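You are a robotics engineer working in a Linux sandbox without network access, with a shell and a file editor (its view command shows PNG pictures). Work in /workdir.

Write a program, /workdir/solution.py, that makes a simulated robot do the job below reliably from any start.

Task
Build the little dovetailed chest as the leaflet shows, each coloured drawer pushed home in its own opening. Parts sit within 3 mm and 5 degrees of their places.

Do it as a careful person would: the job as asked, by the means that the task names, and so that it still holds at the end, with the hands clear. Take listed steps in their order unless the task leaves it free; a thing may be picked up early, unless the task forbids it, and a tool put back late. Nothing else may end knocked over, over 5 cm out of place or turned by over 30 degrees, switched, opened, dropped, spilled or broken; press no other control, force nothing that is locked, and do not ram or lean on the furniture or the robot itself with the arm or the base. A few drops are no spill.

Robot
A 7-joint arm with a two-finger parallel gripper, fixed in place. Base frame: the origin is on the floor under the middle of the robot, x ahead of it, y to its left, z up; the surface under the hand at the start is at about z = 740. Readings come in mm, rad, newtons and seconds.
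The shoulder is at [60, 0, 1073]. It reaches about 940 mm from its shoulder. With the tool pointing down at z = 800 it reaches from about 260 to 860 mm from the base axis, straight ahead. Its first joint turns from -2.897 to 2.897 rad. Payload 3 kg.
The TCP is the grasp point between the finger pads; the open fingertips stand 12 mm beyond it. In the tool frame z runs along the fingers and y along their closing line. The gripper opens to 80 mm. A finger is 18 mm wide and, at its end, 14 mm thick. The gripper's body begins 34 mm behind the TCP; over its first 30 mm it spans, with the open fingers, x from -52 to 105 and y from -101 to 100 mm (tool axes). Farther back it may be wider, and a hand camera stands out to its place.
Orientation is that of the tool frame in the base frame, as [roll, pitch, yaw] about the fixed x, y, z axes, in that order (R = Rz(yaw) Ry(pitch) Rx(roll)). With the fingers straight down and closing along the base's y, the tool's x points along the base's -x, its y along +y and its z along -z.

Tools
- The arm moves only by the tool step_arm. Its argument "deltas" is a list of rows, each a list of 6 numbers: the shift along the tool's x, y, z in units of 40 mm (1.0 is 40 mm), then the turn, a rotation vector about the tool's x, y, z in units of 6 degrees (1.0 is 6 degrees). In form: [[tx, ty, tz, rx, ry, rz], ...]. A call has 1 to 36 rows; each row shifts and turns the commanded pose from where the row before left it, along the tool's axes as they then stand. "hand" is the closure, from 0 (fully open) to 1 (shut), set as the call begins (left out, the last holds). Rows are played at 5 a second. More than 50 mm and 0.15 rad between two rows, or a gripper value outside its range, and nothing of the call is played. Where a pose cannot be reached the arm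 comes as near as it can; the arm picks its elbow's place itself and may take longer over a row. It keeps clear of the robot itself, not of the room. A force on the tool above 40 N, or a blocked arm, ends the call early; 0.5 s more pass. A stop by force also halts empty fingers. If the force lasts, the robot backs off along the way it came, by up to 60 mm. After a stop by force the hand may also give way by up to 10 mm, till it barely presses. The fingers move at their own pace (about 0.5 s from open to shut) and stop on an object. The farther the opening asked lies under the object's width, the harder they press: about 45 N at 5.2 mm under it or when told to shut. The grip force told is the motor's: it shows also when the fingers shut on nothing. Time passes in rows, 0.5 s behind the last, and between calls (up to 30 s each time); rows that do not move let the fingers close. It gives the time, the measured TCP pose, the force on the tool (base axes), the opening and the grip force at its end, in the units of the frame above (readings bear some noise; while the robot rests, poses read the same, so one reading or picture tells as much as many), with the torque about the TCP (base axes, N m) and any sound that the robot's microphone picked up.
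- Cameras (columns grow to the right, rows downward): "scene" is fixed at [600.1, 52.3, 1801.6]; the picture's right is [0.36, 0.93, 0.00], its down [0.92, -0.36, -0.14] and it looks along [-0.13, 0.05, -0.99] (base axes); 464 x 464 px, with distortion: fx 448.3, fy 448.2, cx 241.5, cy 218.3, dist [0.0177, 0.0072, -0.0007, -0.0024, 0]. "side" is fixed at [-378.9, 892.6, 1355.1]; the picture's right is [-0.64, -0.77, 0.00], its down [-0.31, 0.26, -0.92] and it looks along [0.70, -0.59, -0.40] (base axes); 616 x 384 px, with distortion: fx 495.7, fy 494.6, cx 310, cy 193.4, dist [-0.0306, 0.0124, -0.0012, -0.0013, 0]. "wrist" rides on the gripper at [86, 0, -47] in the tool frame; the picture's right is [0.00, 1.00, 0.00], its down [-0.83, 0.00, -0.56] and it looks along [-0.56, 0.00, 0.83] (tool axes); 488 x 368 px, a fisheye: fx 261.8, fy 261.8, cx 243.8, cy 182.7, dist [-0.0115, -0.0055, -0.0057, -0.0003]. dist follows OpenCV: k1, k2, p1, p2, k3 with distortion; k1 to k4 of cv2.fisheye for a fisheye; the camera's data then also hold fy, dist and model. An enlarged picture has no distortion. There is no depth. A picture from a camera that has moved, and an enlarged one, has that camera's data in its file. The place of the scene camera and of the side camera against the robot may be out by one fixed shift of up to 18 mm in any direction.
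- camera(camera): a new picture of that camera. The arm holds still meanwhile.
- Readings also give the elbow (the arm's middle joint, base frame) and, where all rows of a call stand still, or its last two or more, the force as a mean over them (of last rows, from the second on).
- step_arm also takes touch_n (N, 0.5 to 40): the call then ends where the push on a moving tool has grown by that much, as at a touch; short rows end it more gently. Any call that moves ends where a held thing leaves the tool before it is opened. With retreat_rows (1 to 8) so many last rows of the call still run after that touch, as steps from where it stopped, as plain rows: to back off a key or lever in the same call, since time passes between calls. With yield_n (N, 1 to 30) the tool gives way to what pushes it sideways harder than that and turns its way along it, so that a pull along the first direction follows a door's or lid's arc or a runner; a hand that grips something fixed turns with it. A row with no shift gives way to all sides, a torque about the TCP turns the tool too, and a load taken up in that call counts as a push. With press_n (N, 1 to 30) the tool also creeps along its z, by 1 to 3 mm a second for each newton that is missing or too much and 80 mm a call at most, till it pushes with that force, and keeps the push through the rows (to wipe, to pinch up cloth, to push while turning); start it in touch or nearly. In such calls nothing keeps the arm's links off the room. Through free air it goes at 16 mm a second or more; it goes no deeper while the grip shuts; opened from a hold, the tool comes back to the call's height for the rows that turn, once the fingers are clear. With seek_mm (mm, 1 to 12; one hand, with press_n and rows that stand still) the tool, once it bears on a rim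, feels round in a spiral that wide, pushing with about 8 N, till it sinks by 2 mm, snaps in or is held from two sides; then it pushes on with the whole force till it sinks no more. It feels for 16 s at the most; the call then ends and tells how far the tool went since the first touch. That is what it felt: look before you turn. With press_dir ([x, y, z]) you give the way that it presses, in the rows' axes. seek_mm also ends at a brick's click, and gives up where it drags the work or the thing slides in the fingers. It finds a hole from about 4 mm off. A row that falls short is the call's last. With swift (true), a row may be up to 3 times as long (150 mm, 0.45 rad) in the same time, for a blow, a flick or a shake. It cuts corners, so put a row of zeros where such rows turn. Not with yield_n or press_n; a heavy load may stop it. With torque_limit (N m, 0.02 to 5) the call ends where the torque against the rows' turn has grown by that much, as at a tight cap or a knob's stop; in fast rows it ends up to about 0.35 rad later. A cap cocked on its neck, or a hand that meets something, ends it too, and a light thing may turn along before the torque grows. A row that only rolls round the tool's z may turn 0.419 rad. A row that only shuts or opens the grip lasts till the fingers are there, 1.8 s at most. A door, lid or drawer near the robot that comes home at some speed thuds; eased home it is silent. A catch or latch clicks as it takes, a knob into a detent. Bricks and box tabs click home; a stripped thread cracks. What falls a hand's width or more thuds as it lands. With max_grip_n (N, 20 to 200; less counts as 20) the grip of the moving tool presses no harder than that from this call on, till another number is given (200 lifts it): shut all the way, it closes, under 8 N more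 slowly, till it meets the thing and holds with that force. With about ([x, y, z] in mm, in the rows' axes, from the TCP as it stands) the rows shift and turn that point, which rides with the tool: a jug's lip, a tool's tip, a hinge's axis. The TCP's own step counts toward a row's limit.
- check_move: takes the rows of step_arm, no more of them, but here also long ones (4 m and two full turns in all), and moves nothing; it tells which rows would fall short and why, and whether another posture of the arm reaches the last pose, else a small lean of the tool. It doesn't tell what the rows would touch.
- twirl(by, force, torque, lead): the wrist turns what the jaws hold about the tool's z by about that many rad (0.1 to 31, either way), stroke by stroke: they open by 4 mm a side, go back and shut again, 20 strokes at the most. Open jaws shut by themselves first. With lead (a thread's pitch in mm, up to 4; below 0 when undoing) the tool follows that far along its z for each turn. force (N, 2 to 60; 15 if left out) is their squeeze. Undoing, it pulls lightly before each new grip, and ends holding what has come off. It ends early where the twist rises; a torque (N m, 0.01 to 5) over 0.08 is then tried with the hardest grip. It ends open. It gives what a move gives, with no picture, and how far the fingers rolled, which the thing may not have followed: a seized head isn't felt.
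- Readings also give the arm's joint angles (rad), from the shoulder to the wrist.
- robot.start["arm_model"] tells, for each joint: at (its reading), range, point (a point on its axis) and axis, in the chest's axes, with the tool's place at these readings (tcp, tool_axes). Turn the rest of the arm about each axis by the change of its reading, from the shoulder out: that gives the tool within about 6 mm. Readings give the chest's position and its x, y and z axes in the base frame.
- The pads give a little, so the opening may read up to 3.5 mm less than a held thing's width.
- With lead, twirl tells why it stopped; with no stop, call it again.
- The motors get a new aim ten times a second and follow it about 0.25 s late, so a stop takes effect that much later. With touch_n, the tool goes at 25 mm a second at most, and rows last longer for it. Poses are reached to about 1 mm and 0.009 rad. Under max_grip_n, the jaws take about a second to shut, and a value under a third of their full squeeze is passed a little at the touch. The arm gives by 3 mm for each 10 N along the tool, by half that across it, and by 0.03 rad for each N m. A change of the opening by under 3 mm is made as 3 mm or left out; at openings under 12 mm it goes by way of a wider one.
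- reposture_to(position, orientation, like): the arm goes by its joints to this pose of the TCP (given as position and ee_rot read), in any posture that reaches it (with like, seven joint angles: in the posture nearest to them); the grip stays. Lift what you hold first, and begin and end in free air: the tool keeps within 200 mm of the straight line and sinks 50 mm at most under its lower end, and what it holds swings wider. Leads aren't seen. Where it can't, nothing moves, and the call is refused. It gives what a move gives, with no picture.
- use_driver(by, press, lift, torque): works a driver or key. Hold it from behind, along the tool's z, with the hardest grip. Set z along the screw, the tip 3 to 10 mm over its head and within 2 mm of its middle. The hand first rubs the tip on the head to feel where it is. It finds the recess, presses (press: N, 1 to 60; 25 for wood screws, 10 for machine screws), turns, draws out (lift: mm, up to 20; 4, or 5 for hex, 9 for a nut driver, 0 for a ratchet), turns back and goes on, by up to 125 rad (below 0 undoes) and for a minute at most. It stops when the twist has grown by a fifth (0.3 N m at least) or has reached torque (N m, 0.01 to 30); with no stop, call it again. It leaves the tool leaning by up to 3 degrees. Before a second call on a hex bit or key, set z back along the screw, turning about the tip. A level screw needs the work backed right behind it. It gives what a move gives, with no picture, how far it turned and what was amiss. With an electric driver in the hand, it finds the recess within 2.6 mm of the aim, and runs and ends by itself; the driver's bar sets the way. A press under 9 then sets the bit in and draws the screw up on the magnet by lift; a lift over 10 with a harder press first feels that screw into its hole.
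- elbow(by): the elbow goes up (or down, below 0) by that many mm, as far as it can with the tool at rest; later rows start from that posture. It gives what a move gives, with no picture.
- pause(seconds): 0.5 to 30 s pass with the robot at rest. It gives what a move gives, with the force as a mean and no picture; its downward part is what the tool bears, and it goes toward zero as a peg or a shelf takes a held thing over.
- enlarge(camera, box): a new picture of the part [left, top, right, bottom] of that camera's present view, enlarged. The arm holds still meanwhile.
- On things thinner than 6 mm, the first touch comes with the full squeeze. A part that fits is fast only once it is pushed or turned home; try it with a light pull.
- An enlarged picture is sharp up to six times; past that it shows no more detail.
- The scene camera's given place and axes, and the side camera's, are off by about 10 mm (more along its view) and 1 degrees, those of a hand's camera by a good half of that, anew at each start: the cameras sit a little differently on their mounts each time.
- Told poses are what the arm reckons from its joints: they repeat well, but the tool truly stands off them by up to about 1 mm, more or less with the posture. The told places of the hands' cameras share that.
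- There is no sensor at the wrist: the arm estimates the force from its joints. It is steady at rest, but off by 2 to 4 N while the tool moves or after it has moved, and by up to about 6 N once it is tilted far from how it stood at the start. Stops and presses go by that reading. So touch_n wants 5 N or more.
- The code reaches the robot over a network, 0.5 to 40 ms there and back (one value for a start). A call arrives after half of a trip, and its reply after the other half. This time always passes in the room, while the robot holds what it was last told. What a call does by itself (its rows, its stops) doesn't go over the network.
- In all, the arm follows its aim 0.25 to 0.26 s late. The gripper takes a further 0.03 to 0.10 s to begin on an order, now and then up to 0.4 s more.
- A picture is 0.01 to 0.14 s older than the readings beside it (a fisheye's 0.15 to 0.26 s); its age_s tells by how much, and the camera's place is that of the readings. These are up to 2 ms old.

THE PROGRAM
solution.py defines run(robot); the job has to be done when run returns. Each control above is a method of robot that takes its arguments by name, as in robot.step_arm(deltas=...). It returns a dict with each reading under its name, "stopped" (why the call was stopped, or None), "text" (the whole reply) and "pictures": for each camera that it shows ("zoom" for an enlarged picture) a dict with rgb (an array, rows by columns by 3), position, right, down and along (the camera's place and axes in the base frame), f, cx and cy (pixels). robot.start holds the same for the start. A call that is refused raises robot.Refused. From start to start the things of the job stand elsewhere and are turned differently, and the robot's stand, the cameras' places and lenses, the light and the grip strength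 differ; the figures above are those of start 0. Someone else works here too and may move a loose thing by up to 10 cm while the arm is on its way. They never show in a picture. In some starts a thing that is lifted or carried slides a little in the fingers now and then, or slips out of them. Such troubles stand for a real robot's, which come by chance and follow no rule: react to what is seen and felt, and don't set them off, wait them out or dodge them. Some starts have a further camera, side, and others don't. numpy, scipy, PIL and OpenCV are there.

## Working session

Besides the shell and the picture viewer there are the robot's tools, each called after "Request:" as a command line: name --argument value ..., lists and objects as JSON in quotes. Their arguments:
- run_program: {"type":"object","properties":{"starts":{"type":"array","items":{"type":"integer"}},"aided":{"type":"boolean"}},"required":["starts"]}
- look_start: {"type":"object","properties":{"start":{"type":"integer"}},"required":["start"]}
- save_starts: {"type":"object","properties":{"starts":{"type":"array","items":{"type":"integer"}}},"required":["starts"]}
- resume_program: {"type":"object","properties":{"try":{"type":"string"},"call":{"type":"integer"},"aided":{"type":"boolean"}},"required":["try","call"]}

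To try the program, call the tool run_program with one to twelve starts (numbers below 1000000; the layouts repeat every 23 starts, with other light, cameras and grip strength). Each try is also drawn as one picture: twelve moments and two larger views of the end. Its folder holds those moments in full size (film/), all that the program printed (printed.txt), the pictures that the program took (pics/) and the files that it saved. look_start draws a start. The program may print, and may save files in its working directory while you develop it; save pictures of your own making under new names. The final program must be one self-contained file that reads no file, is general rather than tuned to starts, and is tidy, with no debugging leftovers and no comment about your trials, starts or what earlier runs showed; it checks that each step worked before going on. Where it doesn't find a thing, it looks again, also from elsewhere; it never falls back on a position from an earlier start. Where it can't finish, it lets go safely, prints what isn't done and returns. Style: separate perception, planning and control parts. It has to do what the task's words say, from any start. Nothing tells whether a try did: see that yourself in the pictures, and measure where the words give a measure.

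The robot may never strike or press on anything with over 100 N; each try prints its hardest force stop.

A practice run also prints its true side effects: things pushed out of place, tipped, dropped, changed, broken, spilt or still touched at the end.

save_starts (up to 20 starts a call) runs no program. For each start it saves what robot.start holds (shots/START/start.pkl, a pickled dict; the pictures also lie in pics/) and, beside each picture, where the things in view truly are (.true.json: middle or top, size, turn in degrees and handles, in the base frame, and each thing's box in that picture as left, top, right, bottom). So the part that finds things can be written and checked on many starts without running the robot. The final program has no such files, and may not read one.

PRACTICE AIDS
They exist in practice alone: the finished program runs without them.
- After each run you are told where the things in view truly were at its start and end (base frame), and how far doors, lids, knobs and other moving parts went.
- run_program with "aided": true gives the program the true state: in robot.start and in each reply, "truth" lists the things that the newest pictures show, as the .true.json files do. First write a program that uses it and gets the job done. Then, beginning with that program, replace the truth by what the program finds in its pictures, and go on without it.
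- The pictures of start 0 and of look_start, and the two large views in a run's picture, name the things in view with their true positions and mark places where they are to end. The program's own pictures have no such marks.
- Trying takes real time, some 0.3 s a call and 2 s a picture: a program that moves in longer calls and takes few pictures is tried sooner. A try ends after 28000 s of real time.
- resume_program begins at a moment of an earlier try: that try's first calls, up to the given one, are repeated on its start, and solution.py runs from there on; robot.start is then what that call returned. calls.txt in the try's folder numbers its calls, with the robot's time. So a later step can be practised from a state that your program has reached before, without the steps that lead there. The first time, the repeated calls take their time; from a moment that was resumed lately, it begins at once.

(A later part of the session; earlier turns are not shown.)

Request:
resume_program --try "062_start80022" --call 415

```text
start 80022: the program ran to its end; ended at 907 s after 113 calls; force stops 0; side effects: none; picture: runs/063_start80022/film.png
truly, at the start (base frame, mm): chest base middle [417.0, 553.0, 753.0], turned -48.0 degrees; chest side middle [216.0, 840.0, 803.0], turned 118.0 degrees; chest side middle [247.0, 783.0, 803.0], turned -62.0 degrees; chest back panel middle [158.0, 753.0, 791.0], turned -62.0 degrees; chest divider middle [138.0, 605.0, 772.0], turned -62.0 degrees; chest shelf middle [81.0, 711.0, 772.0], turned -62.0 degrees; chest top middle [267.0, 683.0, 768.0], turned 28.0 degrees; red brad drawer middle [623.0, 345.0, 769.0], turned -164.0 degrees; yellow brad drawer middle [381.0, 282.0, 766.0], turned -153.0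 degrees; blue brad drawer middle [515.0, 167.0, 767.0], turned -69.0 degrees; green brad drawer middle [510.0, 442.0, 769.0], turned -18.0 degrees; carcase board middle [182.0, 714.0, 751.0], turned -62.0 degrees; drawer board middle [532.0, 344.0, 745.0], turned -45.0 degrees
truly, at the end (base frame, mm): chest base middle [448.0, 583.0, 753.0], turned -77.0 degrees; chest side middle [433.0, 648.0, 806.0], turned 103.0 degrees; chest side middle [464.0, 519.0, 806.0], turned -77.0 degrees; chest back panel middle [487.0, 592.0, 806.0], turned 103.0 degrees; chest divider middle [443.0, 582.0, 782.0], turned 103.0 degrees; chest shelf middle [444.0, 582.0, 824.0], turned 103.0 degrees; chest top middle [448.0, 583.0, 864.0], turned -77.0 degrees; red brad drawer middle [430.0, 611.0, 784.0], turned -77.0 degrees; yellow brad drawer middle [444.0, 551.0, 784.0], turned -77.0 degrees; blue brad drawer middle [430.0, 612.0, 827.0], turned -77.0 degrees; green brad drawer middle [444.0, 550.0, 827.0], turned -77.0 degrees; chest leaflet middle [573.0, 767.0, 873.0], turned -43.0 degrees; drawer board middle [532.0, 344.0, 745.0], turned -45.0 degrees; carcase board middle [182.0, 714.0, 751.0], turned -62.0 degrees
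```

```bash
cd /workdir && grep -v "line up\|gone\|slide?\|watch\|paint" $(ls -d runs/* | tail -1)/log.txt | cut -c1-150 | head -50
```

```text
[415 0s] checkpoint 9
[417 731s] locate blue (0.81) [515.27 167.52 766.29  12.84  19.19 -67.48]
[420 741s] locate blue (0.76 0.77) [515.03 166.86 766.72  13.04  19.12 -67.51]
[420 741s] grasp blue 0.60 [  0. -23.  11.] 12.00
[424 754s] hover blue 0.80 (0.14 0.12)
[427 758s] grip blue 55.90 [ 2.6 -0.2 -0.5]
[438 776s] probe (0 0) -0.30 [-0.21  9.59  0.04 -0.24  9.63  0.08] [-0.9   0.12 -1.  ]
[440 776s] entered [7.05 6.75]
[440 776s] slide 47.10 [-0.1  0.9 -1. ]
[443 781s] slide 11.59 [ 0.2 -0.5 -0.3]
[446 785s] slide -1.43 [ 0.3  0.8 -1.3]
[450 790s] inspect blue [ -0.02 -26.85  -0.16  -0.39   0.05  -0.13]
[453 799s] pushed [-1.6 -1.5 -0.1] [-0.94  0.79  0.06  0.11 -0.18  0.09]
[459 803s]   follow part blue 0.62 0.70 [-0.36  0.27  0.18  0.04 -0.   -0.96]
[459 803s] inspect blue [ 0.01  0.03  0.15 -0.25 -0.1  -1.21]
[459 803s] checkpoint 10
[461 810s] locate green (0.79) [510.74 441.82 768.75  -0.39  -0.43 -18.22]
[461 810s] grasp green 0.00 [  0. -23.  11.] 18.00
[464 815s] hover green 0.80 (0.32 0.57)
[467 819s] grip green 55.90 [ 0.7 -0.2 -0.9]
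[481 837s] probe (0 0) -0.15 [0.1  9.11 0.4  0.07 9.27 0.46] [-0.51  1.27 -2.5 ]
[483 837s] entered [6.36 6.54]
[483 837s] slide 47.55 [ 1.1  0.8 -2.5]
[486 841s] slide 11.64 [-0.3 -0.8 -1.9]
[489 845s] slide -1.61 [ 1.6 -1.  -0.3]
[493 849s] inspect green [  0.75 -26.38  -0.07  -0.34   0.15  -0.15]
[496 856s] pushed [-2.1 -1.5 -1.3] [-0.43  0.32 -0.12 -0.05 -0.   -0.  ]
[502 860s] inspect green [-0.04 -0.69  0.17 -0.11 -0.02 -0.75]
[506 869s] check chest 0.72 [448.13 583.65 753.24   0.01  -0.15 -76.29]
[506 869s]   follow part red 0.56 0.66 [ 1.2  -0.12 -0.11 -0.59 -0.22 -1.39]
[506 869s]   follow part green 0.52 0.59 [ 0.5  -1.74  2.04  0.49 -0.33 -1.05]
[506 869s] checkpoint 11
[510 875s] inspect yellow [  0.04 -52.01  -0.56   1.76   0.05  -0.11]
[513 885s] pushed [-1.6 -1.8  0.2] [-0.28  0.29  0.27 -0.18  0.09 -0.02]
[519 890s] inspect yellow [-0.24 -0.07  0.02  0.33 -0.03 -1.05]
[523 899s] check chest 0.72 [448.   583.61 753.38  -0.05  -0.09 -75.99]
[523 899s]   follow part green 0.63 0.66 [ 0.49 -0.26 -0.08  0.15 -0.02 -0.72]
[528 907s] cpu 52.66 MB 166
```

```bash
cd /workdir && cat final.sh && ./final.sh && python3 dev/unused.py && wc -l solution.py src/* && grep -n -i -E "#dev|debug|pickle|open\(|imwrite|start [0-9]|trial|truth" solution.py | head -20
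```

```text
#!/bin/bash
cd /workdir; cat src/[a-s]_*.py | grep -v '#dev' > solution.py; python3 -m py_compile solution.py; wc -l solution.py
2997 solution.py
unused def run
unused local set_loose {'self'}
unused name lit
unused name TOOL_SPREAD
undefined set()
long []
  2997 solution.py
   115 src/a_geometry.py
   287 src/b_models.py
   176 src/c_views.py
   278 src/d_search.py
   383 src/e_eye.py
   105 src/g_kinematics.py
   710 src/h_planning.py
   114 src/k_control.py
   328 src/m_scout.py
   543 src/p_job.py
  6036 total
```

```bash
cd /workdir && mkdir -p bak/src_2110 && cp src/* bak/src_2110/ && cp solution.py bak/final_2.py && grep -n -E "\blit\b|TOOL_SPREAD" solution.py | head; sed -n 1,60p solution.py
```

```text
446:    lit: np.ndarray        # 0 where it is too dark to see anything
452:    TOOL_SPREAD = (0.25, 0.25, 0.25, 0.05, 0.05, 0.05)
455:        self.tool, self.mount = Node(tool, self.TOOL_SPREAD), mount
553:            weight = edges.strength * edges.lit * body.shape.edge_weight[shown[key]] / (3 * noise ** 2)
999:            weight = edges.lit * body.shape.edge_weight[chosen] / (1 + (2 * edges.unsure / edges.scale) ** 2)
1032:    weight = edges.lit * load.shape.edge_weight[chosen] / np.maximum(np.bincount(lines)[lines], 4) ** 0.75
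"""Build the dovetailed chest and push its four drawers home.

The file runs from the bottom up: geometry and part models, perception, planning, control,
and last the job itself. Lengths are in mm; poses are 4 x 4 matrices.
"""
import itertools
from collections import Counter
from contextlib import suppress
from dataclasses import dataclass, replace
from functools import lru_cache

import cv2
import numpy as np
from scipy.spatial import ConvexHull
from scipy.spatial.transform import Rotation


# ======================================================================================
# Geometry
# ======================================================================================

UP = np.array([0.0, 0.0, 1.0])


def frame(position=(0, 0, 0), rotvec=(0, 0, 0)):
    pose = np.eye(4)
    pose[:3, :3] = cv2.Rodrigues(np.array(rotvec, float))[0]
    pose[:3, 3] = position
    return pose


def shift(x=0.0, y=0.0, z=0.0):
    pose = np.eye(4)
    pose[:3, 3] = x, y, z
    return pose


def rx(degrees):
    return frame(rotvec=(np.radians(degrees), 0, 0))


def ry(degrees):
    return frame(rotvec=(0, np.radians(degrees), 0))


def rz(degrees):
    return frame(rotvec=(0, 0, np.radians(degrees)))


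def inv(pose):
    result = np.eye(4)
    result[:3, :3] = pose[:3, :3].T
    result[:3, 3] = -pose[:3, :3].T @ pose[:3, 3]
    return result


def moved(pose, points):
    return np.asarray(points, float) @ pose[:3, :3].T + pose[:3, 3]
```

Request:
run_program --starts '[90001,90002,90003,90004,90005,90006,90007,90008,90009,90010,90011,90012]'

```text
start 90001: the program ran to its end; ended at 795 s after 486 calls; force stops 0; side effects: none; picture: runs/064_start90001/film.png
truly, at the start (base frame, mm): chest base middle [271.0, 528.0, 753.0], turned -109.0 degrees; chest side middle [53.0, 853.0, 803.0], turned 139.0 degrees; chest side middle [101.0, 811.0, 803.0], turned -41.0 degrees; chest back panel middle [29.0, 751.0, 791.0], turned -41.0 degrees; chest divider middle [62.0, 606.0, 772.0], turned -41.0 degrees; chest shelf middle [-96.0, 736.0, 772.0], turned 1.0 degrees; chest top middle [195.0, 768.0, 768.0], turned 51.0 degrees; red brad drawer middle [586.0, 364.0, 769.0], turned -60.0 degrees; yellow brad drawer middle [331.0, 256.0, 765.0], turned -11.0 degrees; blue brad drawer middle [396.0, 189.0, 765.0], turned -56.0 degrees; green brad drawer middle [411.0, 460.0, 766.0], turned -122.0 degrees
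truly, at the end (base frame, mm): chest base middle [238.0, 464.0, 753.0], turned 146.0 degrees; chest side middle [292.0, 427.0, 806.0], turned -34.0 degrees; chest side middle [183.0, 501.0, 806.0], turned 146.0 degrees; chest back panel middle [216.0, 432.0, 806.0], turned -34.0 degrees; chest divider middle [241.0, 469.0, 782.0], turned -34.0 degrees; chest shelf middle [240.0, 468.0, 824.0], turned 146.0 degrees; chest top middle [238.0, 464.0, 863.0], turned 146.0 degrees; red brad drawer middle [270.0, 456.0, 784.0], turned 146.0 degrees; yellow brad drawer middle [218.0, 491.0, 784.0], turned 146.0 degrees; blue brad drawer middle [270.0, 456.0, 827.0], turned 146.0 degrees; green brad drawer middle [218.0, 492.0, 827.0], turned 146.0 degrees; carcase board middle [65.0, 723.0, 751.0], turned -41.0 degrees; chest leaflet middle [546.0, 695.0, 873.0], turned -37.0 degrees; drawer board middle [462.0, 344.0, 745.0], turned -45.0 degrees
The chest is built and its drawers are home.

start 90002: the program ran to its end; ended at 985 s after 548 calls; force stops 0; side effects: none; picture: runs/064_start90002/film.png
truly, at the start (base frame, mm): chest base middle [333.0, 447.0, 753.0], turned 150.0 degrees; chest side middle [112.0, 749.0, 803.0], turned 139.0 degrees; chest side middle [160.0, 707.0, 803.0], turned -41.0 degrees; chest back panel middle [89.0, 647.0, 791.0], turned -41.0 degrees; chest divider middle [123.0, 502.0, 772.0], turned -41.0 degrees; chest shelf middle [-7.0, 576.0, 772.0], turned 179.0 degrees; chest top middle [253.0, 650.0, 768.0], turned 165.0 degrees; red brad drawer middle [643.0, 279.0, 769.0], turned 72.0 degrees; yellow brad drawer middle [440.0, 243.0, 769.0], turned -128.0 degrees; blue brad drawer middle [467.0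, 112.0, 769.0], turned -49.0 degrees; green brad drawer middle [484.0, 354.0, 769.0], turned -160.0 degrees; carcase board middle [124.0, 620.0, 751.0], turned -41.0 degrees
truly, at the end (base frame, mm): chest base middle [303.0, 387.0, 753.0], turned 152.0 degrees; chest side middle [361.0, 355.0, 806.0], turned -28.0 degrees; chest side middle [244.0, 418.0, 806.0], turned 152.0 degrees; chest back panel middle [284.0, 352.0, 806.0], turned -28.0 degrees; chest divider middle [305.0, 391.0, 782.0], turned -28.0 degrees; chest shelf middle [305.0, 390.0, 824.0], turned -28.0 degrees; chest top middle [302.0, 386.0, 863.0], turned 152.0 degrees; red brad drawer middle [336.0, 382.0, 784.0], turned 152.0 degrees; yellow brad drawer middle [280.0, 411.0, 784.0], turned 152.0 degrees; blue brad drawer middle [336.0, 381.0, 827.0], turned 152.0 degrees; green brad drawer middle [280.0, 412.0, 827.0], turned 152.0 degrees; carcase board middle [124.0, 620.0, 751.0], turned -41.0 degrees; chest leaflet middle [487.0, 715.0, 873.0], turned -48.0 degrees; drawer board middle [514.0, 248.0, 745.0], turned -48.0 degrees
The chest is built and its drawers are home.

start 90003: the program ran to its end; ended at 755 s after 463 calls; force stops 0; side effects: none; picture: runs/064_start90003/film.png
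truly, at the start (base frame, mm): chest base middle [291.0, 436.0, 753.0], turned 39.0 degrees; chest side middle [56.0, 795.0, 803.0], turned 141.0 degrees; chest side middle [106.0, 754.0, 803.0], turned -39.0 degrees; chest back panel middle [36.0, 693.0, 791.0], turned -39.0 degrees; chest divider middle [73.0, 548.0, 772.0], turned -39.0 degrees; chest shelf middle [-61.0, 633.0, 772.0], turned -90.0 degrees; chest top middle [219.0, 692.0, 768.0], turned -145.0 degrees; red brad drawer middle [598.0, 282.0, 766.0], turned -172.0 degrees; yellow brad drawer middle [360.0, 269.0, 769.0], turned 104.0 degrees; blue brad drawer middle [506.0, 161.0, 769.0], turned -25.0 degrees; green brad drawer middle [465.0, 409.0, 769.0], turned -157.0 degrees; carcase board middle [72.0, 666.0, 751.0], turned -39.0 degrees
truly, at the end (base frame, mm): chest base middle [290.0, 438.0, 753.0], turned 145.0 degrees; chest side middle [344.0, 400.0, 806.0], turned -35.0 degrees; chest side middle [236.0, 476.0, 806.0], turned 145.0 degrees; chest back panel middle [267.0, 406.0, 806.0], turned -35.0 degrees; chest divider middle [293.0, 442.0, 782.0], turned -36.0 degrees; chest shelf middle [293.0, 442.0, 824.0], turned -35.0 degrees; chest top middle [290.0, 438.0, 864.0], turned -35.0 degrees; red brad drawer middle [322.0, 429.0, 784.0], turned 144.0 degrees; yellow brad drawer middle [272.0, 465.0, 784.0], turned 144.0 degrees; blue brad drawer middle [323.0, 429.0, 827.0], turned 145.0 degrees; green brad drawer middle [271.0, 466.0, 827.0], turned 145.0 degrees; chest leaflet middle [541.0, 676.0, 873.0], turned -47.0 degrees; drawer board middle [470.0, 292.0, 745.0], turned -25.0 degrees; carcase board middle [72.0, 666.0, 751.0], turned -39.0 degrees
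The chest is built and its drawers are home.

start 90004: the program ran to its end; ended at 1120 s after 585 calls; force stops 0; side effects: none; picture: runs/064_start90004/film.png
truly, at the start (base frame, mm): chest base middle [417.0, 553.0, 753.0], turned -48.0 degrees; chest side middle [216.0, 840.0, 803.0], turned 118.0 degrees; chest side middle [247.0, 783.0, 803.0], turned -62.0 degrees; chest back panel middle [158.0, 753.0, 791.0], turned -62.0 degrees; chest divider middle [138.0, 605.0, 772.0], turned -62.0 degrees; chest shelf middle [81.0, 711.0, 772.0], turned -62.0 degrees; chest top middle [267.0, 683.0, 768.0], turned 28.0 degrees; red brad drawer middle [623.0, 345.0, 769.0], turned -164.0 degrees; yellow brad drawer middle [381.0, 282.0, 766.0], turned -153.0 degrees; blue brad drawer middle [515.0, 167.0, 767.0], turned -69.0 degrees; green brad drawer middle [510.0, 442.0, 769.0], turned -18.0 degrees; drawer board middle [532.0, 344.0, 745.0], turned -45.0 degrees; carcase board middle [182.0, 714.0, 751.0], turned -62.0 degrees
truly, at the end (base frame, mm): chest base middle [295.0, 456.0, 753.0], turned 161.0 degrees; chest side middle [357.0, 435.0, 806.0], turned -19.0 degrees; chest side middle [232.0, 477.0, 806.0], turned 162.0 degrees; chest back panel middle [282.0, 419.0, 806.0], turned -19.0 degrees; chest divider middle [296.0, 461.0, 782.0], turned -19.0 degrees; chest shelf middle [296.0, 460.0, 824.0], turned 161.0 degrees; chest top middle [295.0, 456.0, 864.0], turned 161.0 degrees; red brad drawer middle [328.0, 457.0, 784.0], turned 161.0 degrees; yellow brad drawer middle [268.0, 477.0, 784.0], turned 161.0 degrees; blue brad drawer middle [328.0, 457.0, 827.0], turned 161.0 degrees; green brad drawer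 middle [269.0, 477.0, 827.0], turned 161.0 degrees; carcase board middle [182.0, 714.0, 751.0], turned -62.0 degrees; chest leaflet middle [573.0, 767.0, 873.0], turned -43.0 degrees; drawer board middle [532.0, 344.0, 745.0], turned -45.0 degrees
The chest is built and its drawers are home.

start 90005: the program ran to its end; ended at 1268 s after 677 calls; force stops 0; side effects: none; picture: runs/064_start90005/film.png
truly, at the start (base frame, mm): chest base middle [650.0, 104.0, 753.0], turned -12.0 degrees; chest side middle [620.0, 536.0, 803.0], turned 95.0 degrees; chest side middle [625.0, 473.0, 803.0], turned -85.0 degrees; chest back panel middle [533.0, 480.0, 791.0], turned -85.0 degrees; chest divider middle [455.0, 353.0, 772.0], turned -85.0 degrees; chest shelf middle [421.0, 491.0, 772.0], turned -94.0 degrees; chest top middle [655.0, 365.0, 768.0], turned -72.0 degrees; red brad drawer middle [659.0, -177.0, 769.0], turned -141.0 degrees; yellow brad drawer middle [398.0, -85.0, 769.0], turned 154.0 degrees; blue brad drawer middle [436.0, -206.0, 769.0], turned -92.0 degrees; green brad drawer middle [590.0, -46.0, 769.0], turned -137.0 degrees; drawer board middle [522.0, -122.0, 745.0], turned -82.0 degrees
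truly, at the end (base frame, mm): chest base middle [532.0, 194.0, 753.0], turned -11.0 degrees; chest side middle [467.0, 207.0, 806.0], turned 169.0 degrees; chest side middle [597.0, 182.0, 806.0], turned -11.0 degrees; chest back panel middle [539.0, 233.0, 806.0], turned 169.0 degrees; chest divider middle [531.0, 189.0, 782.0], turned 169.0 degrees; chest shelf middle [530.0, 190.0, 824.0], turned 169.0 degrees; chest top middle [531.0, 194.0, 864.0], turned 169.0 degrees; red brad drawer middle [498.0, 189.0, 784.0], turned -11.0 degrees; yellow brad drawer middle [561.0, 177.0, 784.0], turned -11.0 degrees; blue brad drawer middle [498.0, 189.0, 827.0], turned -11.0 degrees; green brad drawer middle [560.0, 177.0, 827.0], turned -11.0 degrees; drawer board middle [522.0, -122.0, 745.0], turned -82.0 degrees; chest leaflet middle [860.0, 81.0, 873.0], turned -92.0 degrees; carcase board middle [538.0, 436.0, 751.0], turned -85.0 degrees
The chest is built and its drawers are home.

start 90006: the program ran to its end; ended at 726 s after 471 calls; force stops 0; side effects: none; picture: runs/064_start90006/film.png
truly, at the start (base frame, mm): chest base middle [639.0, 140.0, 753.0], turned -104.0 degrees; chest side middle [627.0, 508.0, 803.0], turned 92.0 degrees; chest side middle [630.0, 444.0, 803.0], turned -88.0 degrees; chest back panel middle [537.0, 455.0, 791.0], turned -88.0 degrees; chest divider middle [454.0, 332.0, 772.0], turned -88.0 degrees; chest shelf middle [425.0, 519.0, 772.0], turned 95.0 degrees; chest top middle [603.0, 345.0, 768.0], turned 2.0 degrees; red brad drawer middle [604.0, -240.0, 769.0], turned -80.0 degrees; yellow brad drawer middle [457.0, -73.0, 769.0], turned 168.0 degrees; blue brad drawer middle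 [460.0, -219.0, 769.0], turned -137.0 degrees; green brad drawer middle [649.0, -129.0, 769.0], turned -41.0 degrees; carcase board middle [541.0, 410.0, 751.0], turned -88.0 degrees
truly, at the end (base frame, mm): chest base middle [639.0, 139.0, 753.0], turned -15.0 degrees; chest side middle [575.0, 156.0, 806.0], turned 165.0 degrees; chest side middle [703.0, 121.0, 806.0], turned -15.0 degrees; chest back panel middle [649.0, 177.0, 806.0], turned 165.0 degrees; chest divider middle [638.0, 134.0, 782.0], turned 165.0 degrees; chest shelf middle [638.0, 134.0, 824.0], turned -15.0 degrees; chest top middle [640.0, 138.0, 864.0], turned 165.0 degrees; red brad drawer middle [605.0, 136.0, 784.0], turned -15.0 degrees; yellow brad drawer middle [666.0, 119.0, 784.0], turned -15.0 degrees; blue brad drawer middle [605.0, 136.0, 827.0], turned -15.0 degrees; green brad drawer middle [666.0, 119.0, 827.0], turned -15.0 degrees; chest leaflet middle [840.0, 90.0, 873.0], turned -91.0 degrees; drawer board middle [541.0, -146.0, 745.0], turned -106.0 degrees; carcase board middle [541.0, 410.0, 751.0], turned -88.0 degrees
The chest is built and its drawers are home.

start 90007: the program ran to its end; ended at 816 s after 476 calls; force stops 0; side effects: none; picture: runs/064_start90007/film.png
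truly, at the start (base frame, mm): chest base middle [412.0, 536.0, 753.0], turned 118.0 degrees; chest side middle [133.0, 777.0, 803.0], turned 141.0 degrees; chest side middle [183.0, 737.0, 803.0], turned -39.0 degrees; chest back panel middle [114.0, 674.0, 791.0], turned -39.0 degrees; chest divider middle [152.0, 531.0, 772.0], turned -39.0 degrees; chest shelf middle [36.0, 614.0, 772.0], turned 90.0 degrees; chest top middle [241.0, 652.0, 768.0], turned 51.0 degrees; red brad drawer middle [656.0, 263.0, 769.0], turned -48.0 degrees; yellow brad drawer middle [428.0, 240.0, 769.0], turned 4.0 degrees; blue brad drawer middle [573.0, 179.0, 768.0], turned 6.0 degrees; green brad drawer middle [545.0, 422.0, 769.0], turned -145.0 degrees; drawer board middle [547.0, 306.0, 745.0], turned -48.0 degrees
truly, at the end (base frame, mm): chest base middle [324.0, 449.0, 753.0], turned 132.0 degrees; chest side middle [368.0, 400.0, 806.0], turned -48.0 degrees; chest side middle [279.0, 499.0, 806.0], turned 132.0 degrees; chest back panel middle [293.0, 423.0, 806.0], turned -48.0 degrees; chest divider middle [327.0, 453.0, 782.0], turned -48.0 degrees; chest shelf middle [327.0, 452.0, 824.0], turned 132.0 degrees; chest top middle [323.0, 450.0, 863.0], turned 132.0 degrees; red brad drawer middle [353.0, 434.0, 784.0], turned 132.0 degrees; yellow brad drawer middle [310.0, 480.0, 784.0], turned 132.0 degrees; blue brad drawer middle [353.0, 433.0, 827.0], turned 132.0 degrees; green brad drawer middle [310.0, 481.0, 827.0], turned 132.0 degrees; chest leaflet middle [602.0, 666.0, 873.0], turned -36.0 degrees; carcase board middle [150.0, 648.0, 751.0], turned -39.0 degrees; drawer board middle [547.0, 306.0, 745.0], turned -48.0 degrees
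The chest is built and its drawers are home.

start 90008: the program ran to its end; ended at 756 s after 485 calls; force stops 0; side effects: none; picture: runs/064_start90008/film.png
truly, at the start (base frame, mm): chest base middle [375.0, 512.0, 753.0], turned 74.0 degrees; chest side middle [222.0, 833.0, 803.0], turned 122.0 degrees; chest side middle [257.0, 778.0, 803.0], turned -58.0 degrees; chest back panel middle [171.0, 742.0, 791.0], turned -58.0 degrees; chest divider middle [161.0, 593.0, 772.0], turned -58.0 degrees; chest shelf middle [96.0, 695.0, 772.0], turned -58.0 degrees; chest top middle [330.0, 688.0, 768.0], turned 46.0 degrees; red brad drawer middle [702.0, 350.0, 769.0], turned -80.0 degrees; yellow brad drawer middle [466.0, 297.0, 769.0], turned 174.0 degrees; blue brad drawer middle [560.0, 162.0, 769.0], turned 136.0 degrees; green brad drawer middle [618.0, 463.0, 766.0], turned 135.0 degrees; drawer board middle [589.0, 291.0, 745.0], turned -42.0 degrees
truly, at the end (base frame, mm): chest base middle [347.0, 511.0, 753.0], turned 60.0 degrees; chest side middle [314.0, 454.0, 806.0], turned -120.0 degrees; chest side middle [380.0, 569.0, 806.0], turned 61.0 degrees; chest back panel middle [313.0, 531.0, 806.0], turned -120.0 degrees; chest divider middle [351.0, 509.0, 782.0], turned -120.0 degrees; chest shelf middle [351.0, 510.0, 824.0], turned -120.0 degrees; chest top middle [347.0, 512.0, 863.0], turned 60.0 degrees; red brad drawer middle [341.0, 478.0, 784.0], turned 60.0 degrees; yellow brad drawer middle [372.0, 533.0, 784.0], turned 60.0 degrees; blue brad drawer middle [342.0, 479.0, 827.0], turned 60.0 degrees; green brad drawer middle [373.0, 534.0, 827.0], turned 60.0 degrees; chest leaflet middle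 [588.0, 778.0, 873.0], turned -44.0 degrees; drawer board middle [589.0, 291.0, 745.0], turned -42.0 degrees; carcase board middle [197.0, 705.0, 751.0], turned -58.0 degrees
The chest is built and its drawers are home.

start 90009: the program ran to its end; ended at 998 s after 407 calls; force stops 0; side effects: none; picture: runs/064_start90009/film.png
truly, at the start (base frame, mm): chest base middle [590.0, -219.0, 753.0], turned -27.0 degrees; chest side middle [866.0, 52.0, 803.0], turned 40.0 degrees; chest side middle [817.0, 11.0, 803.0], turned -140.0 degrees; chest back panel middle [769.0, 90.0, 791.0], turned -140.0 degrees; chest divider middle [620.0, 79.0, 772.0], turned -140.0 degrees; chest shelf middle [748.0, 219.0, 772.0], turned 24.0 degrees; chest top middle [746.0, -93.0, 768.0], turned 119.0 degrees; red brad drawer middle [367.0, -451.0, 769.0], turned 172.0 degrees; yellow brad drawer middle [264.0, -193.0, 766.0], turned 126.0 degrees; blue brad drawer middle [210.0, -360.0, 766.0], turned 14.0 degrees; green brad drawer middle [428.0, -330.0, 769.0], turned -135.0 degrees; drawer board middle [344.0, -320.0, 745.0], turned -135.0 degrees
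truly, at the end (base frame, mm): chest base middle [561.0, -134.0, 753.0], turned 2.0 degrees; chest side middle [495.0, -137.0, 806.0], turned -178.0 degrees; chest side middle [627.0, -131.0, 806.0], turned 2.0 degrees; chest back panel middle [560.0, -94.0, 806.0], turned -178.0 degrees; chest divider middle [562.0, -139.0, 782.0], turned -178.0 degrees; chest shelf middle [562.0, -138.0, 824.0], turned 2.0 degrees; chest top middle [561.0, -134.0, 863.0], turned 2.0 degrees; red brad drawer middle [531.0, -147.0, 784.0], turned 2.0 degrees; yellow brad drawer middle [568.0, -273.0, 758.0], turned -27.0 degrees; blue brad drawer middle [210.0, -360.0, 766.0], turned 14.0 degrees; green brad drawer middle [428.0, -330.0, 769.0], turned -135.0 degrees; drawer board middle [344.0, -320.0, 745.0], turned -135.0 degrees; chest leaflet middle [796.0, -342.0, 873.0], turned -138.0 degrees; carcase board middle [736.0, 60.0, 751.0], turned -140.0 degrees
Gave up: there is no place to look at the chest from. Not done: yellow, blue, green.

start 90010: the program ran to its end; ended at 909 s after 514 calls; force stops 1, the hardest at 40 N; side effects: none; picture: runs/064_start90010/film.png
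truly, at the start (base frame, mm): chest base middle [371.0, 499.0, 753.0], turned -119.0 degrees; chest side middle [168.0, 830.0, 803.0], turned 127.0 degrees; chest side middle [206.0, 779.0, 803.0], turned -53.0 degrees; chest back panel middle [123.0, 736.0, 791.0], turned -53.0 degrees; chest divider middle [125.0, 587.0, 772.0], turned -53.0 degrees; chest shelf middle [22.0, 721.0, 772.0], turned -100.0 degrees; chest top middle [290.0, 719.0, 768.0], turned 52.0 degrees; red brad drawer middle [609.0, 320.0, 769.0], turned -45.0 degrees; yellow brad drawer middle [429.0, 285.0, 769.0], turned -132.0 degrees; blue brad drawer middle [555.0, 209.0, 769.0], turned 146.0 degrees; green brad drawer middle [560.0, 419.0, 769.0], turned -109.0 degrees
truly, at the end (base frame, mm): chest base middle [311.0, 464.0, 753.0], turned 160.0 degrees; chest side middle [374.0, 442.0, 806.0], turned -20.0 degrees; chest side middle [249.0, 486.0, 806.0], turned 160.0 degrees; chest back panel middle [299.0, 427.0, 806.0], turned -20.0 degrees; chest divider middle [313.0, 469.0, 782.0], turned -20.0 degrees; chest shelf middle [313.0, 468.0, 824.0], turned -20.0 degrees; chest top middle [311.0, 464.0, 863.0], turned 160.0 degrees; red brad drawer middle [345.0, 464.0, 784.0], turned 160.0 degrees; yellow brad drawer middle [285.0, 486.0, 784.0], turned 160.0 degrees; blue brad drawer middle [346.0, 464.0, 827.0], turned 160.0 degrees; green brad drawer middle [286.0, 485.0, 827.0], turned 160.0 degrees; carcase board middle [152.0, 701.0, 751.0], turned -53.0 degrees; chest leaflet middle [517.0, 819.0, 873.0], turned -44.0 degrees; drawer board middle [525.0, 311.0, 745.0], turned -45.0 degrees
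The chest is built and its drawers are home.

start 90011: the program ran to its end; ended at 861 s after 503 calls; force stops 0; side effects: none; picture: runs/064_start90011/film.png
truly, at the start (base frame, mm): chest base middle [422.0, 607.0, 753.0], turned -96.0 degrees; chest side middle [171.0, 849.0, 803.0], turned 138.0 degrees; chest side middle [219.0, 806.0, 803.0], turned -42.0 degrees; chest back panel middle [147.0, 748.0, 791.0], turned -42.0 degrees; chest divider middle [178.0, 602.0, 772.0], turned -42.0 degrees; chest shelf middle [67.0, 661.0, 772.0], turned -45.0 degrees; chest top middle [272.0, 719.0, 768.0], turned 48.0 degrees; red brad drawer middle [667.0, 374.0, 769.0], turned -10.0 degrees; yellow brad drawer middle [477.0, 308.0, 769.0], turned 163.0 degrees; blue brad drawer middle [612.0, 257.0, 769.0], turned -69.0 degrees; green brad drawer middle [569.0, 516.0, 767.0], turned 31.0 degrees; drawer board middle [546.0, 355.0, 745.0], turned -33.0 degrees
truly, at the end (base frame, mm): chest base middle [421.0, 604.0, 753.0], turned -111.0 degrees; chest side middle [444.0, 666.0, 806.0], turned 69.0 degrees; chest side middle [398.0, 543.0, 806.0], turned -111.0 degrees; chest back panel middle [458.0, 591.0, 806.0], turned 69.0 degrees; chest divider middle [416.0, 606.0, 782.0], turned 69.0 degrees; chest shelf middle [417.0, 607.0, 824.0], turned 69.0 degrees; chest top middle [421.0, 605.0, 864.0], turned -111.0 degrees; red brad drawer middle [421.0, 638.0, 784.0], turned -111.0 degrees; yellow brad drawer middle [399.0, 579.0, 784.0], turned -111.0 degrees; blue brad drawer middle [421.0, 639.0, 827.0], turned -111.0 degrees; green brad drawer middle [399.0, 580.0, 827.0], turned -111.0 degrees; carcase board middle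 [182.0, 719.0, 751.0], turned -42.0 degrees; chest leaflet middle [566.0, 830.0, 873.0], turned -44.0 degrees; drawer board middle [546.0, 355.0, 745.0], turned -33.0 degrees
The chest is built and its drawers are home.

start 90012: the program ran to its end; ended at 813 s after 503 calls; force stops 0; side effects: none; picture: runs/064_start90012/film.png
truly, at the start (base frame, mm): chest base middle [374.0, 571.0, 753.0], turned -69.0 degrees; chest side middle [108.0, 846.0, 803.0], turned 134.0 degrees; chest side middle [153.0, 800.0, 803.0], turned -46.0 degrees; chest back panel middle [76.0, 747.0, 791.0], turned -46.0 degrees; chest divider middle [97.0, 599.0, 772.0], turned -46.0 degrees; chest shelf middle [-9.0, 693.0, 772.0], turned -45.0 degrees; chest top middle [200.0, 709.0, 768.0], turned 44.0 degrees; red brad drawer middle [578.0, 307.0, 769.0], turned 68.0 degrees; yellow brad drawer middle [406.0, 345.0, 769.0], turned -80.0 degrees; blue brad drawer middle [487.0, 214.0, 769.0], turned -152.0 degrees; green brad drawer middle [522.0, 484.0, 769.0], turned 62.0 degrees; drawer board middle [520.0, 340.0, 745.0], turned -33.0 degrees; chest leaflet middle [591.0, 684.0, 873.0], turned -38.0 degrees
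truly, at the end (base frame, mm): chest base middle [347.0, 599.0, 753.0], turned -98.0 degrees; chest side middle [357.0, 665.0, 806.0], turned 82.0 degrees; chest side middle [339.0, 534.0, 806.0], turned -98.0 degrees; chest back panel middle [387.0, 594.0, 806.0], turned 82.0 degrees; chest divider middle [343.0, 600.0, 782.0], turned 82.0 degrees; chest shelf middle [343.0, 600.0, 824.0], turned 82.0 degrees; chest top middle [348.0, 599.0, 864.0], turned -98.0 degrees; red brad drawer middle [340.0, 631.0, 784.0], turned -98.0 degrees; yellow brad drawer middle [332.0, 570.0, 784.0], turned -98.0 degrees; blue brad drawer middle [341.0, 632.0, 827.0], turned -98.0 degrees; green brad drawer middle [332.0, 570.0, 827.0], turned -98.0 degrees; carcase board middle [109.0, 716.0, 751.0], turned -46.0 degrees; chest leaflet middle [591.0, 684.0, 873.0], turned -38.0 degrees; drawer board middle [520.0, 340.0, 745.0], turned -33.0 degrees
The chest is built and its drawers are home.
```

View /workdir/runs/064_start90009/film.png

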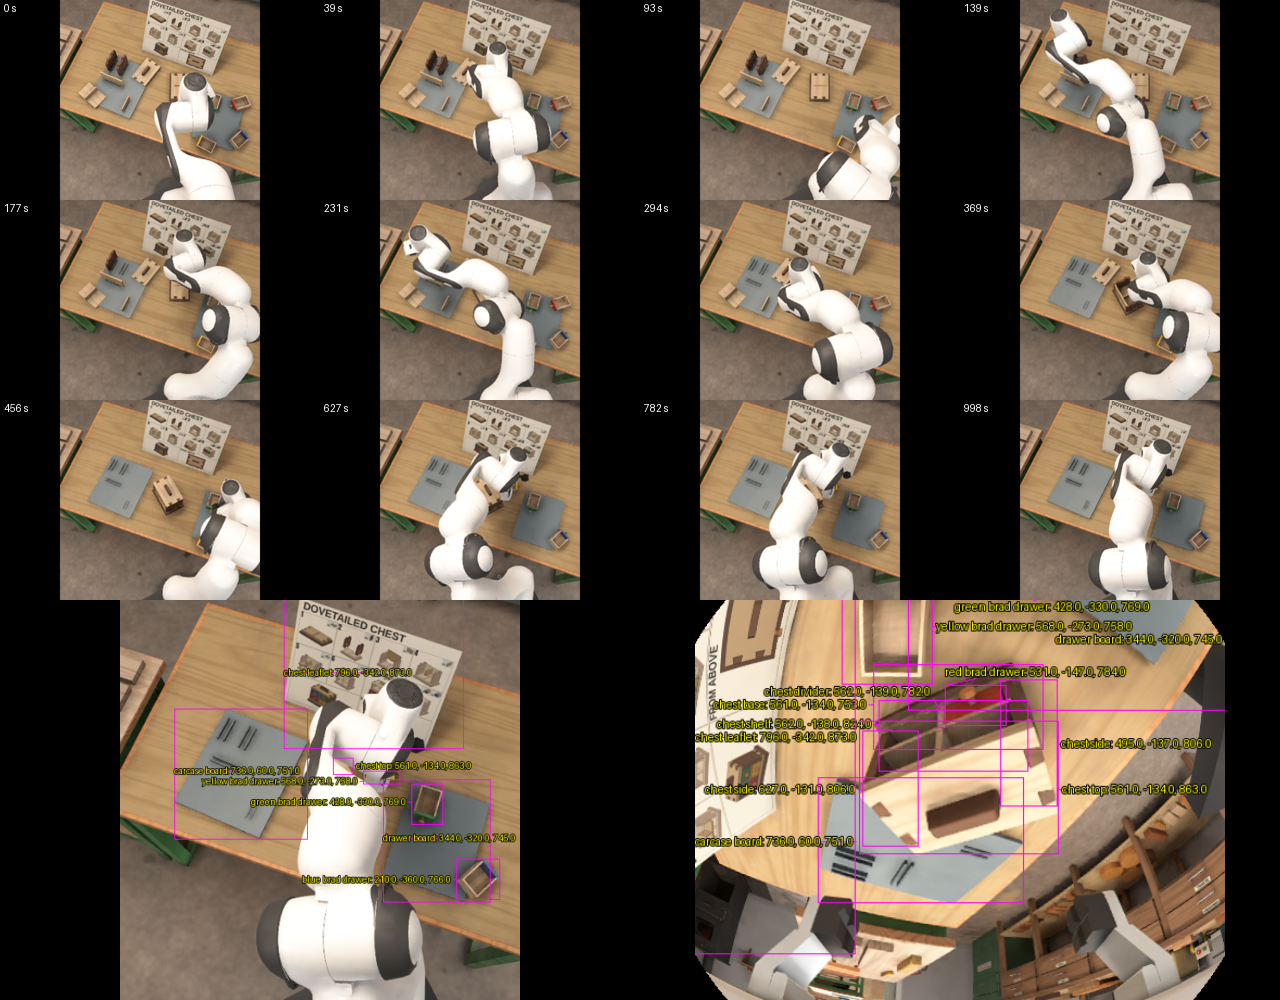

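```bash
cd /workdir && tail -n 60 runs/064_start90009/calls.txt | cut -c1-170; ls runs/064_start90009/pics | tail -12; cat runs/064_start90009/printed.txt
```

```text
348 635.0 s enlarge
349 665.9 s step_arm
350 667.0 s step_arm
351 668.1 s step_arm
352 668.9 s step_arm
353 673.5 s step_arm
354 673.5 s enlarge
355 704.5 s step_arm
356 705.4 s step_arm
357 706.5 s step_arm
358 707.2 s step_arm
359 711.9 s step_arm
360 711.9 s enlarge
361 742.5 s step_arm
362 743.6 s step_arm
363 744.7 s step_arm
364 745.4 s step_arm
365 749.7 s step_arm
366 749.7 s enlarge
367 779.0 s step_arm
368 780.1 s step_arm
369 781.3 s step_arm
370 782.0 s step_arm
371 786.8 s step_arm
372 786.8 s enlarge
373 814.8 s step_arm
374 815.7 s step_arm
375 816.8 s step_arm
376 817.6 s step_arm
377 822.2 s step_arm
378 822.3 s enlarge
379 849.5 s step_arm
380 850.6 s step_arm
381 851.7 s step_arm
382 852.4 s step_arm
383 856.5 s step_arm
384 856.5 s enlarge
385 883.9 s step_arm
386 884.9 s step_arm
387 886.0 s step_arm
388 886.7 s step_arm
389 890.7 s step_arm
390 890.8 s enlarge
391 920.0 s step_arm
392 921.1 s step_arm
393 922.2 s step_arm
394 922.9 s step_arm
395 927.7 s step_arm
396 927.7 s enlarge
397 958.7 s step_arm
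398 959.8 s step_arm
399 960.9 s step_arm
400 961.6 s step_arm
401 966.1 s step_arm
402 966.1 s enlarge
403 994.2 s step_arm
404 995.3 s step_arm
405 996.4 s step_arm
406 997.2 s step_arm
407 998.3 s step_arm
414_zoom.json
414_zoom.png
420_zoom.json
420_zoom.png
427_zoom.json
427_zoom.png
433_zoom.json
433_zoom.png
440_zoom.json
440_zoom.png
446_zoom.json
446_zoom.png
Gave up: there is no place to look at the chest from. Not done: yellow, blue, green.
```

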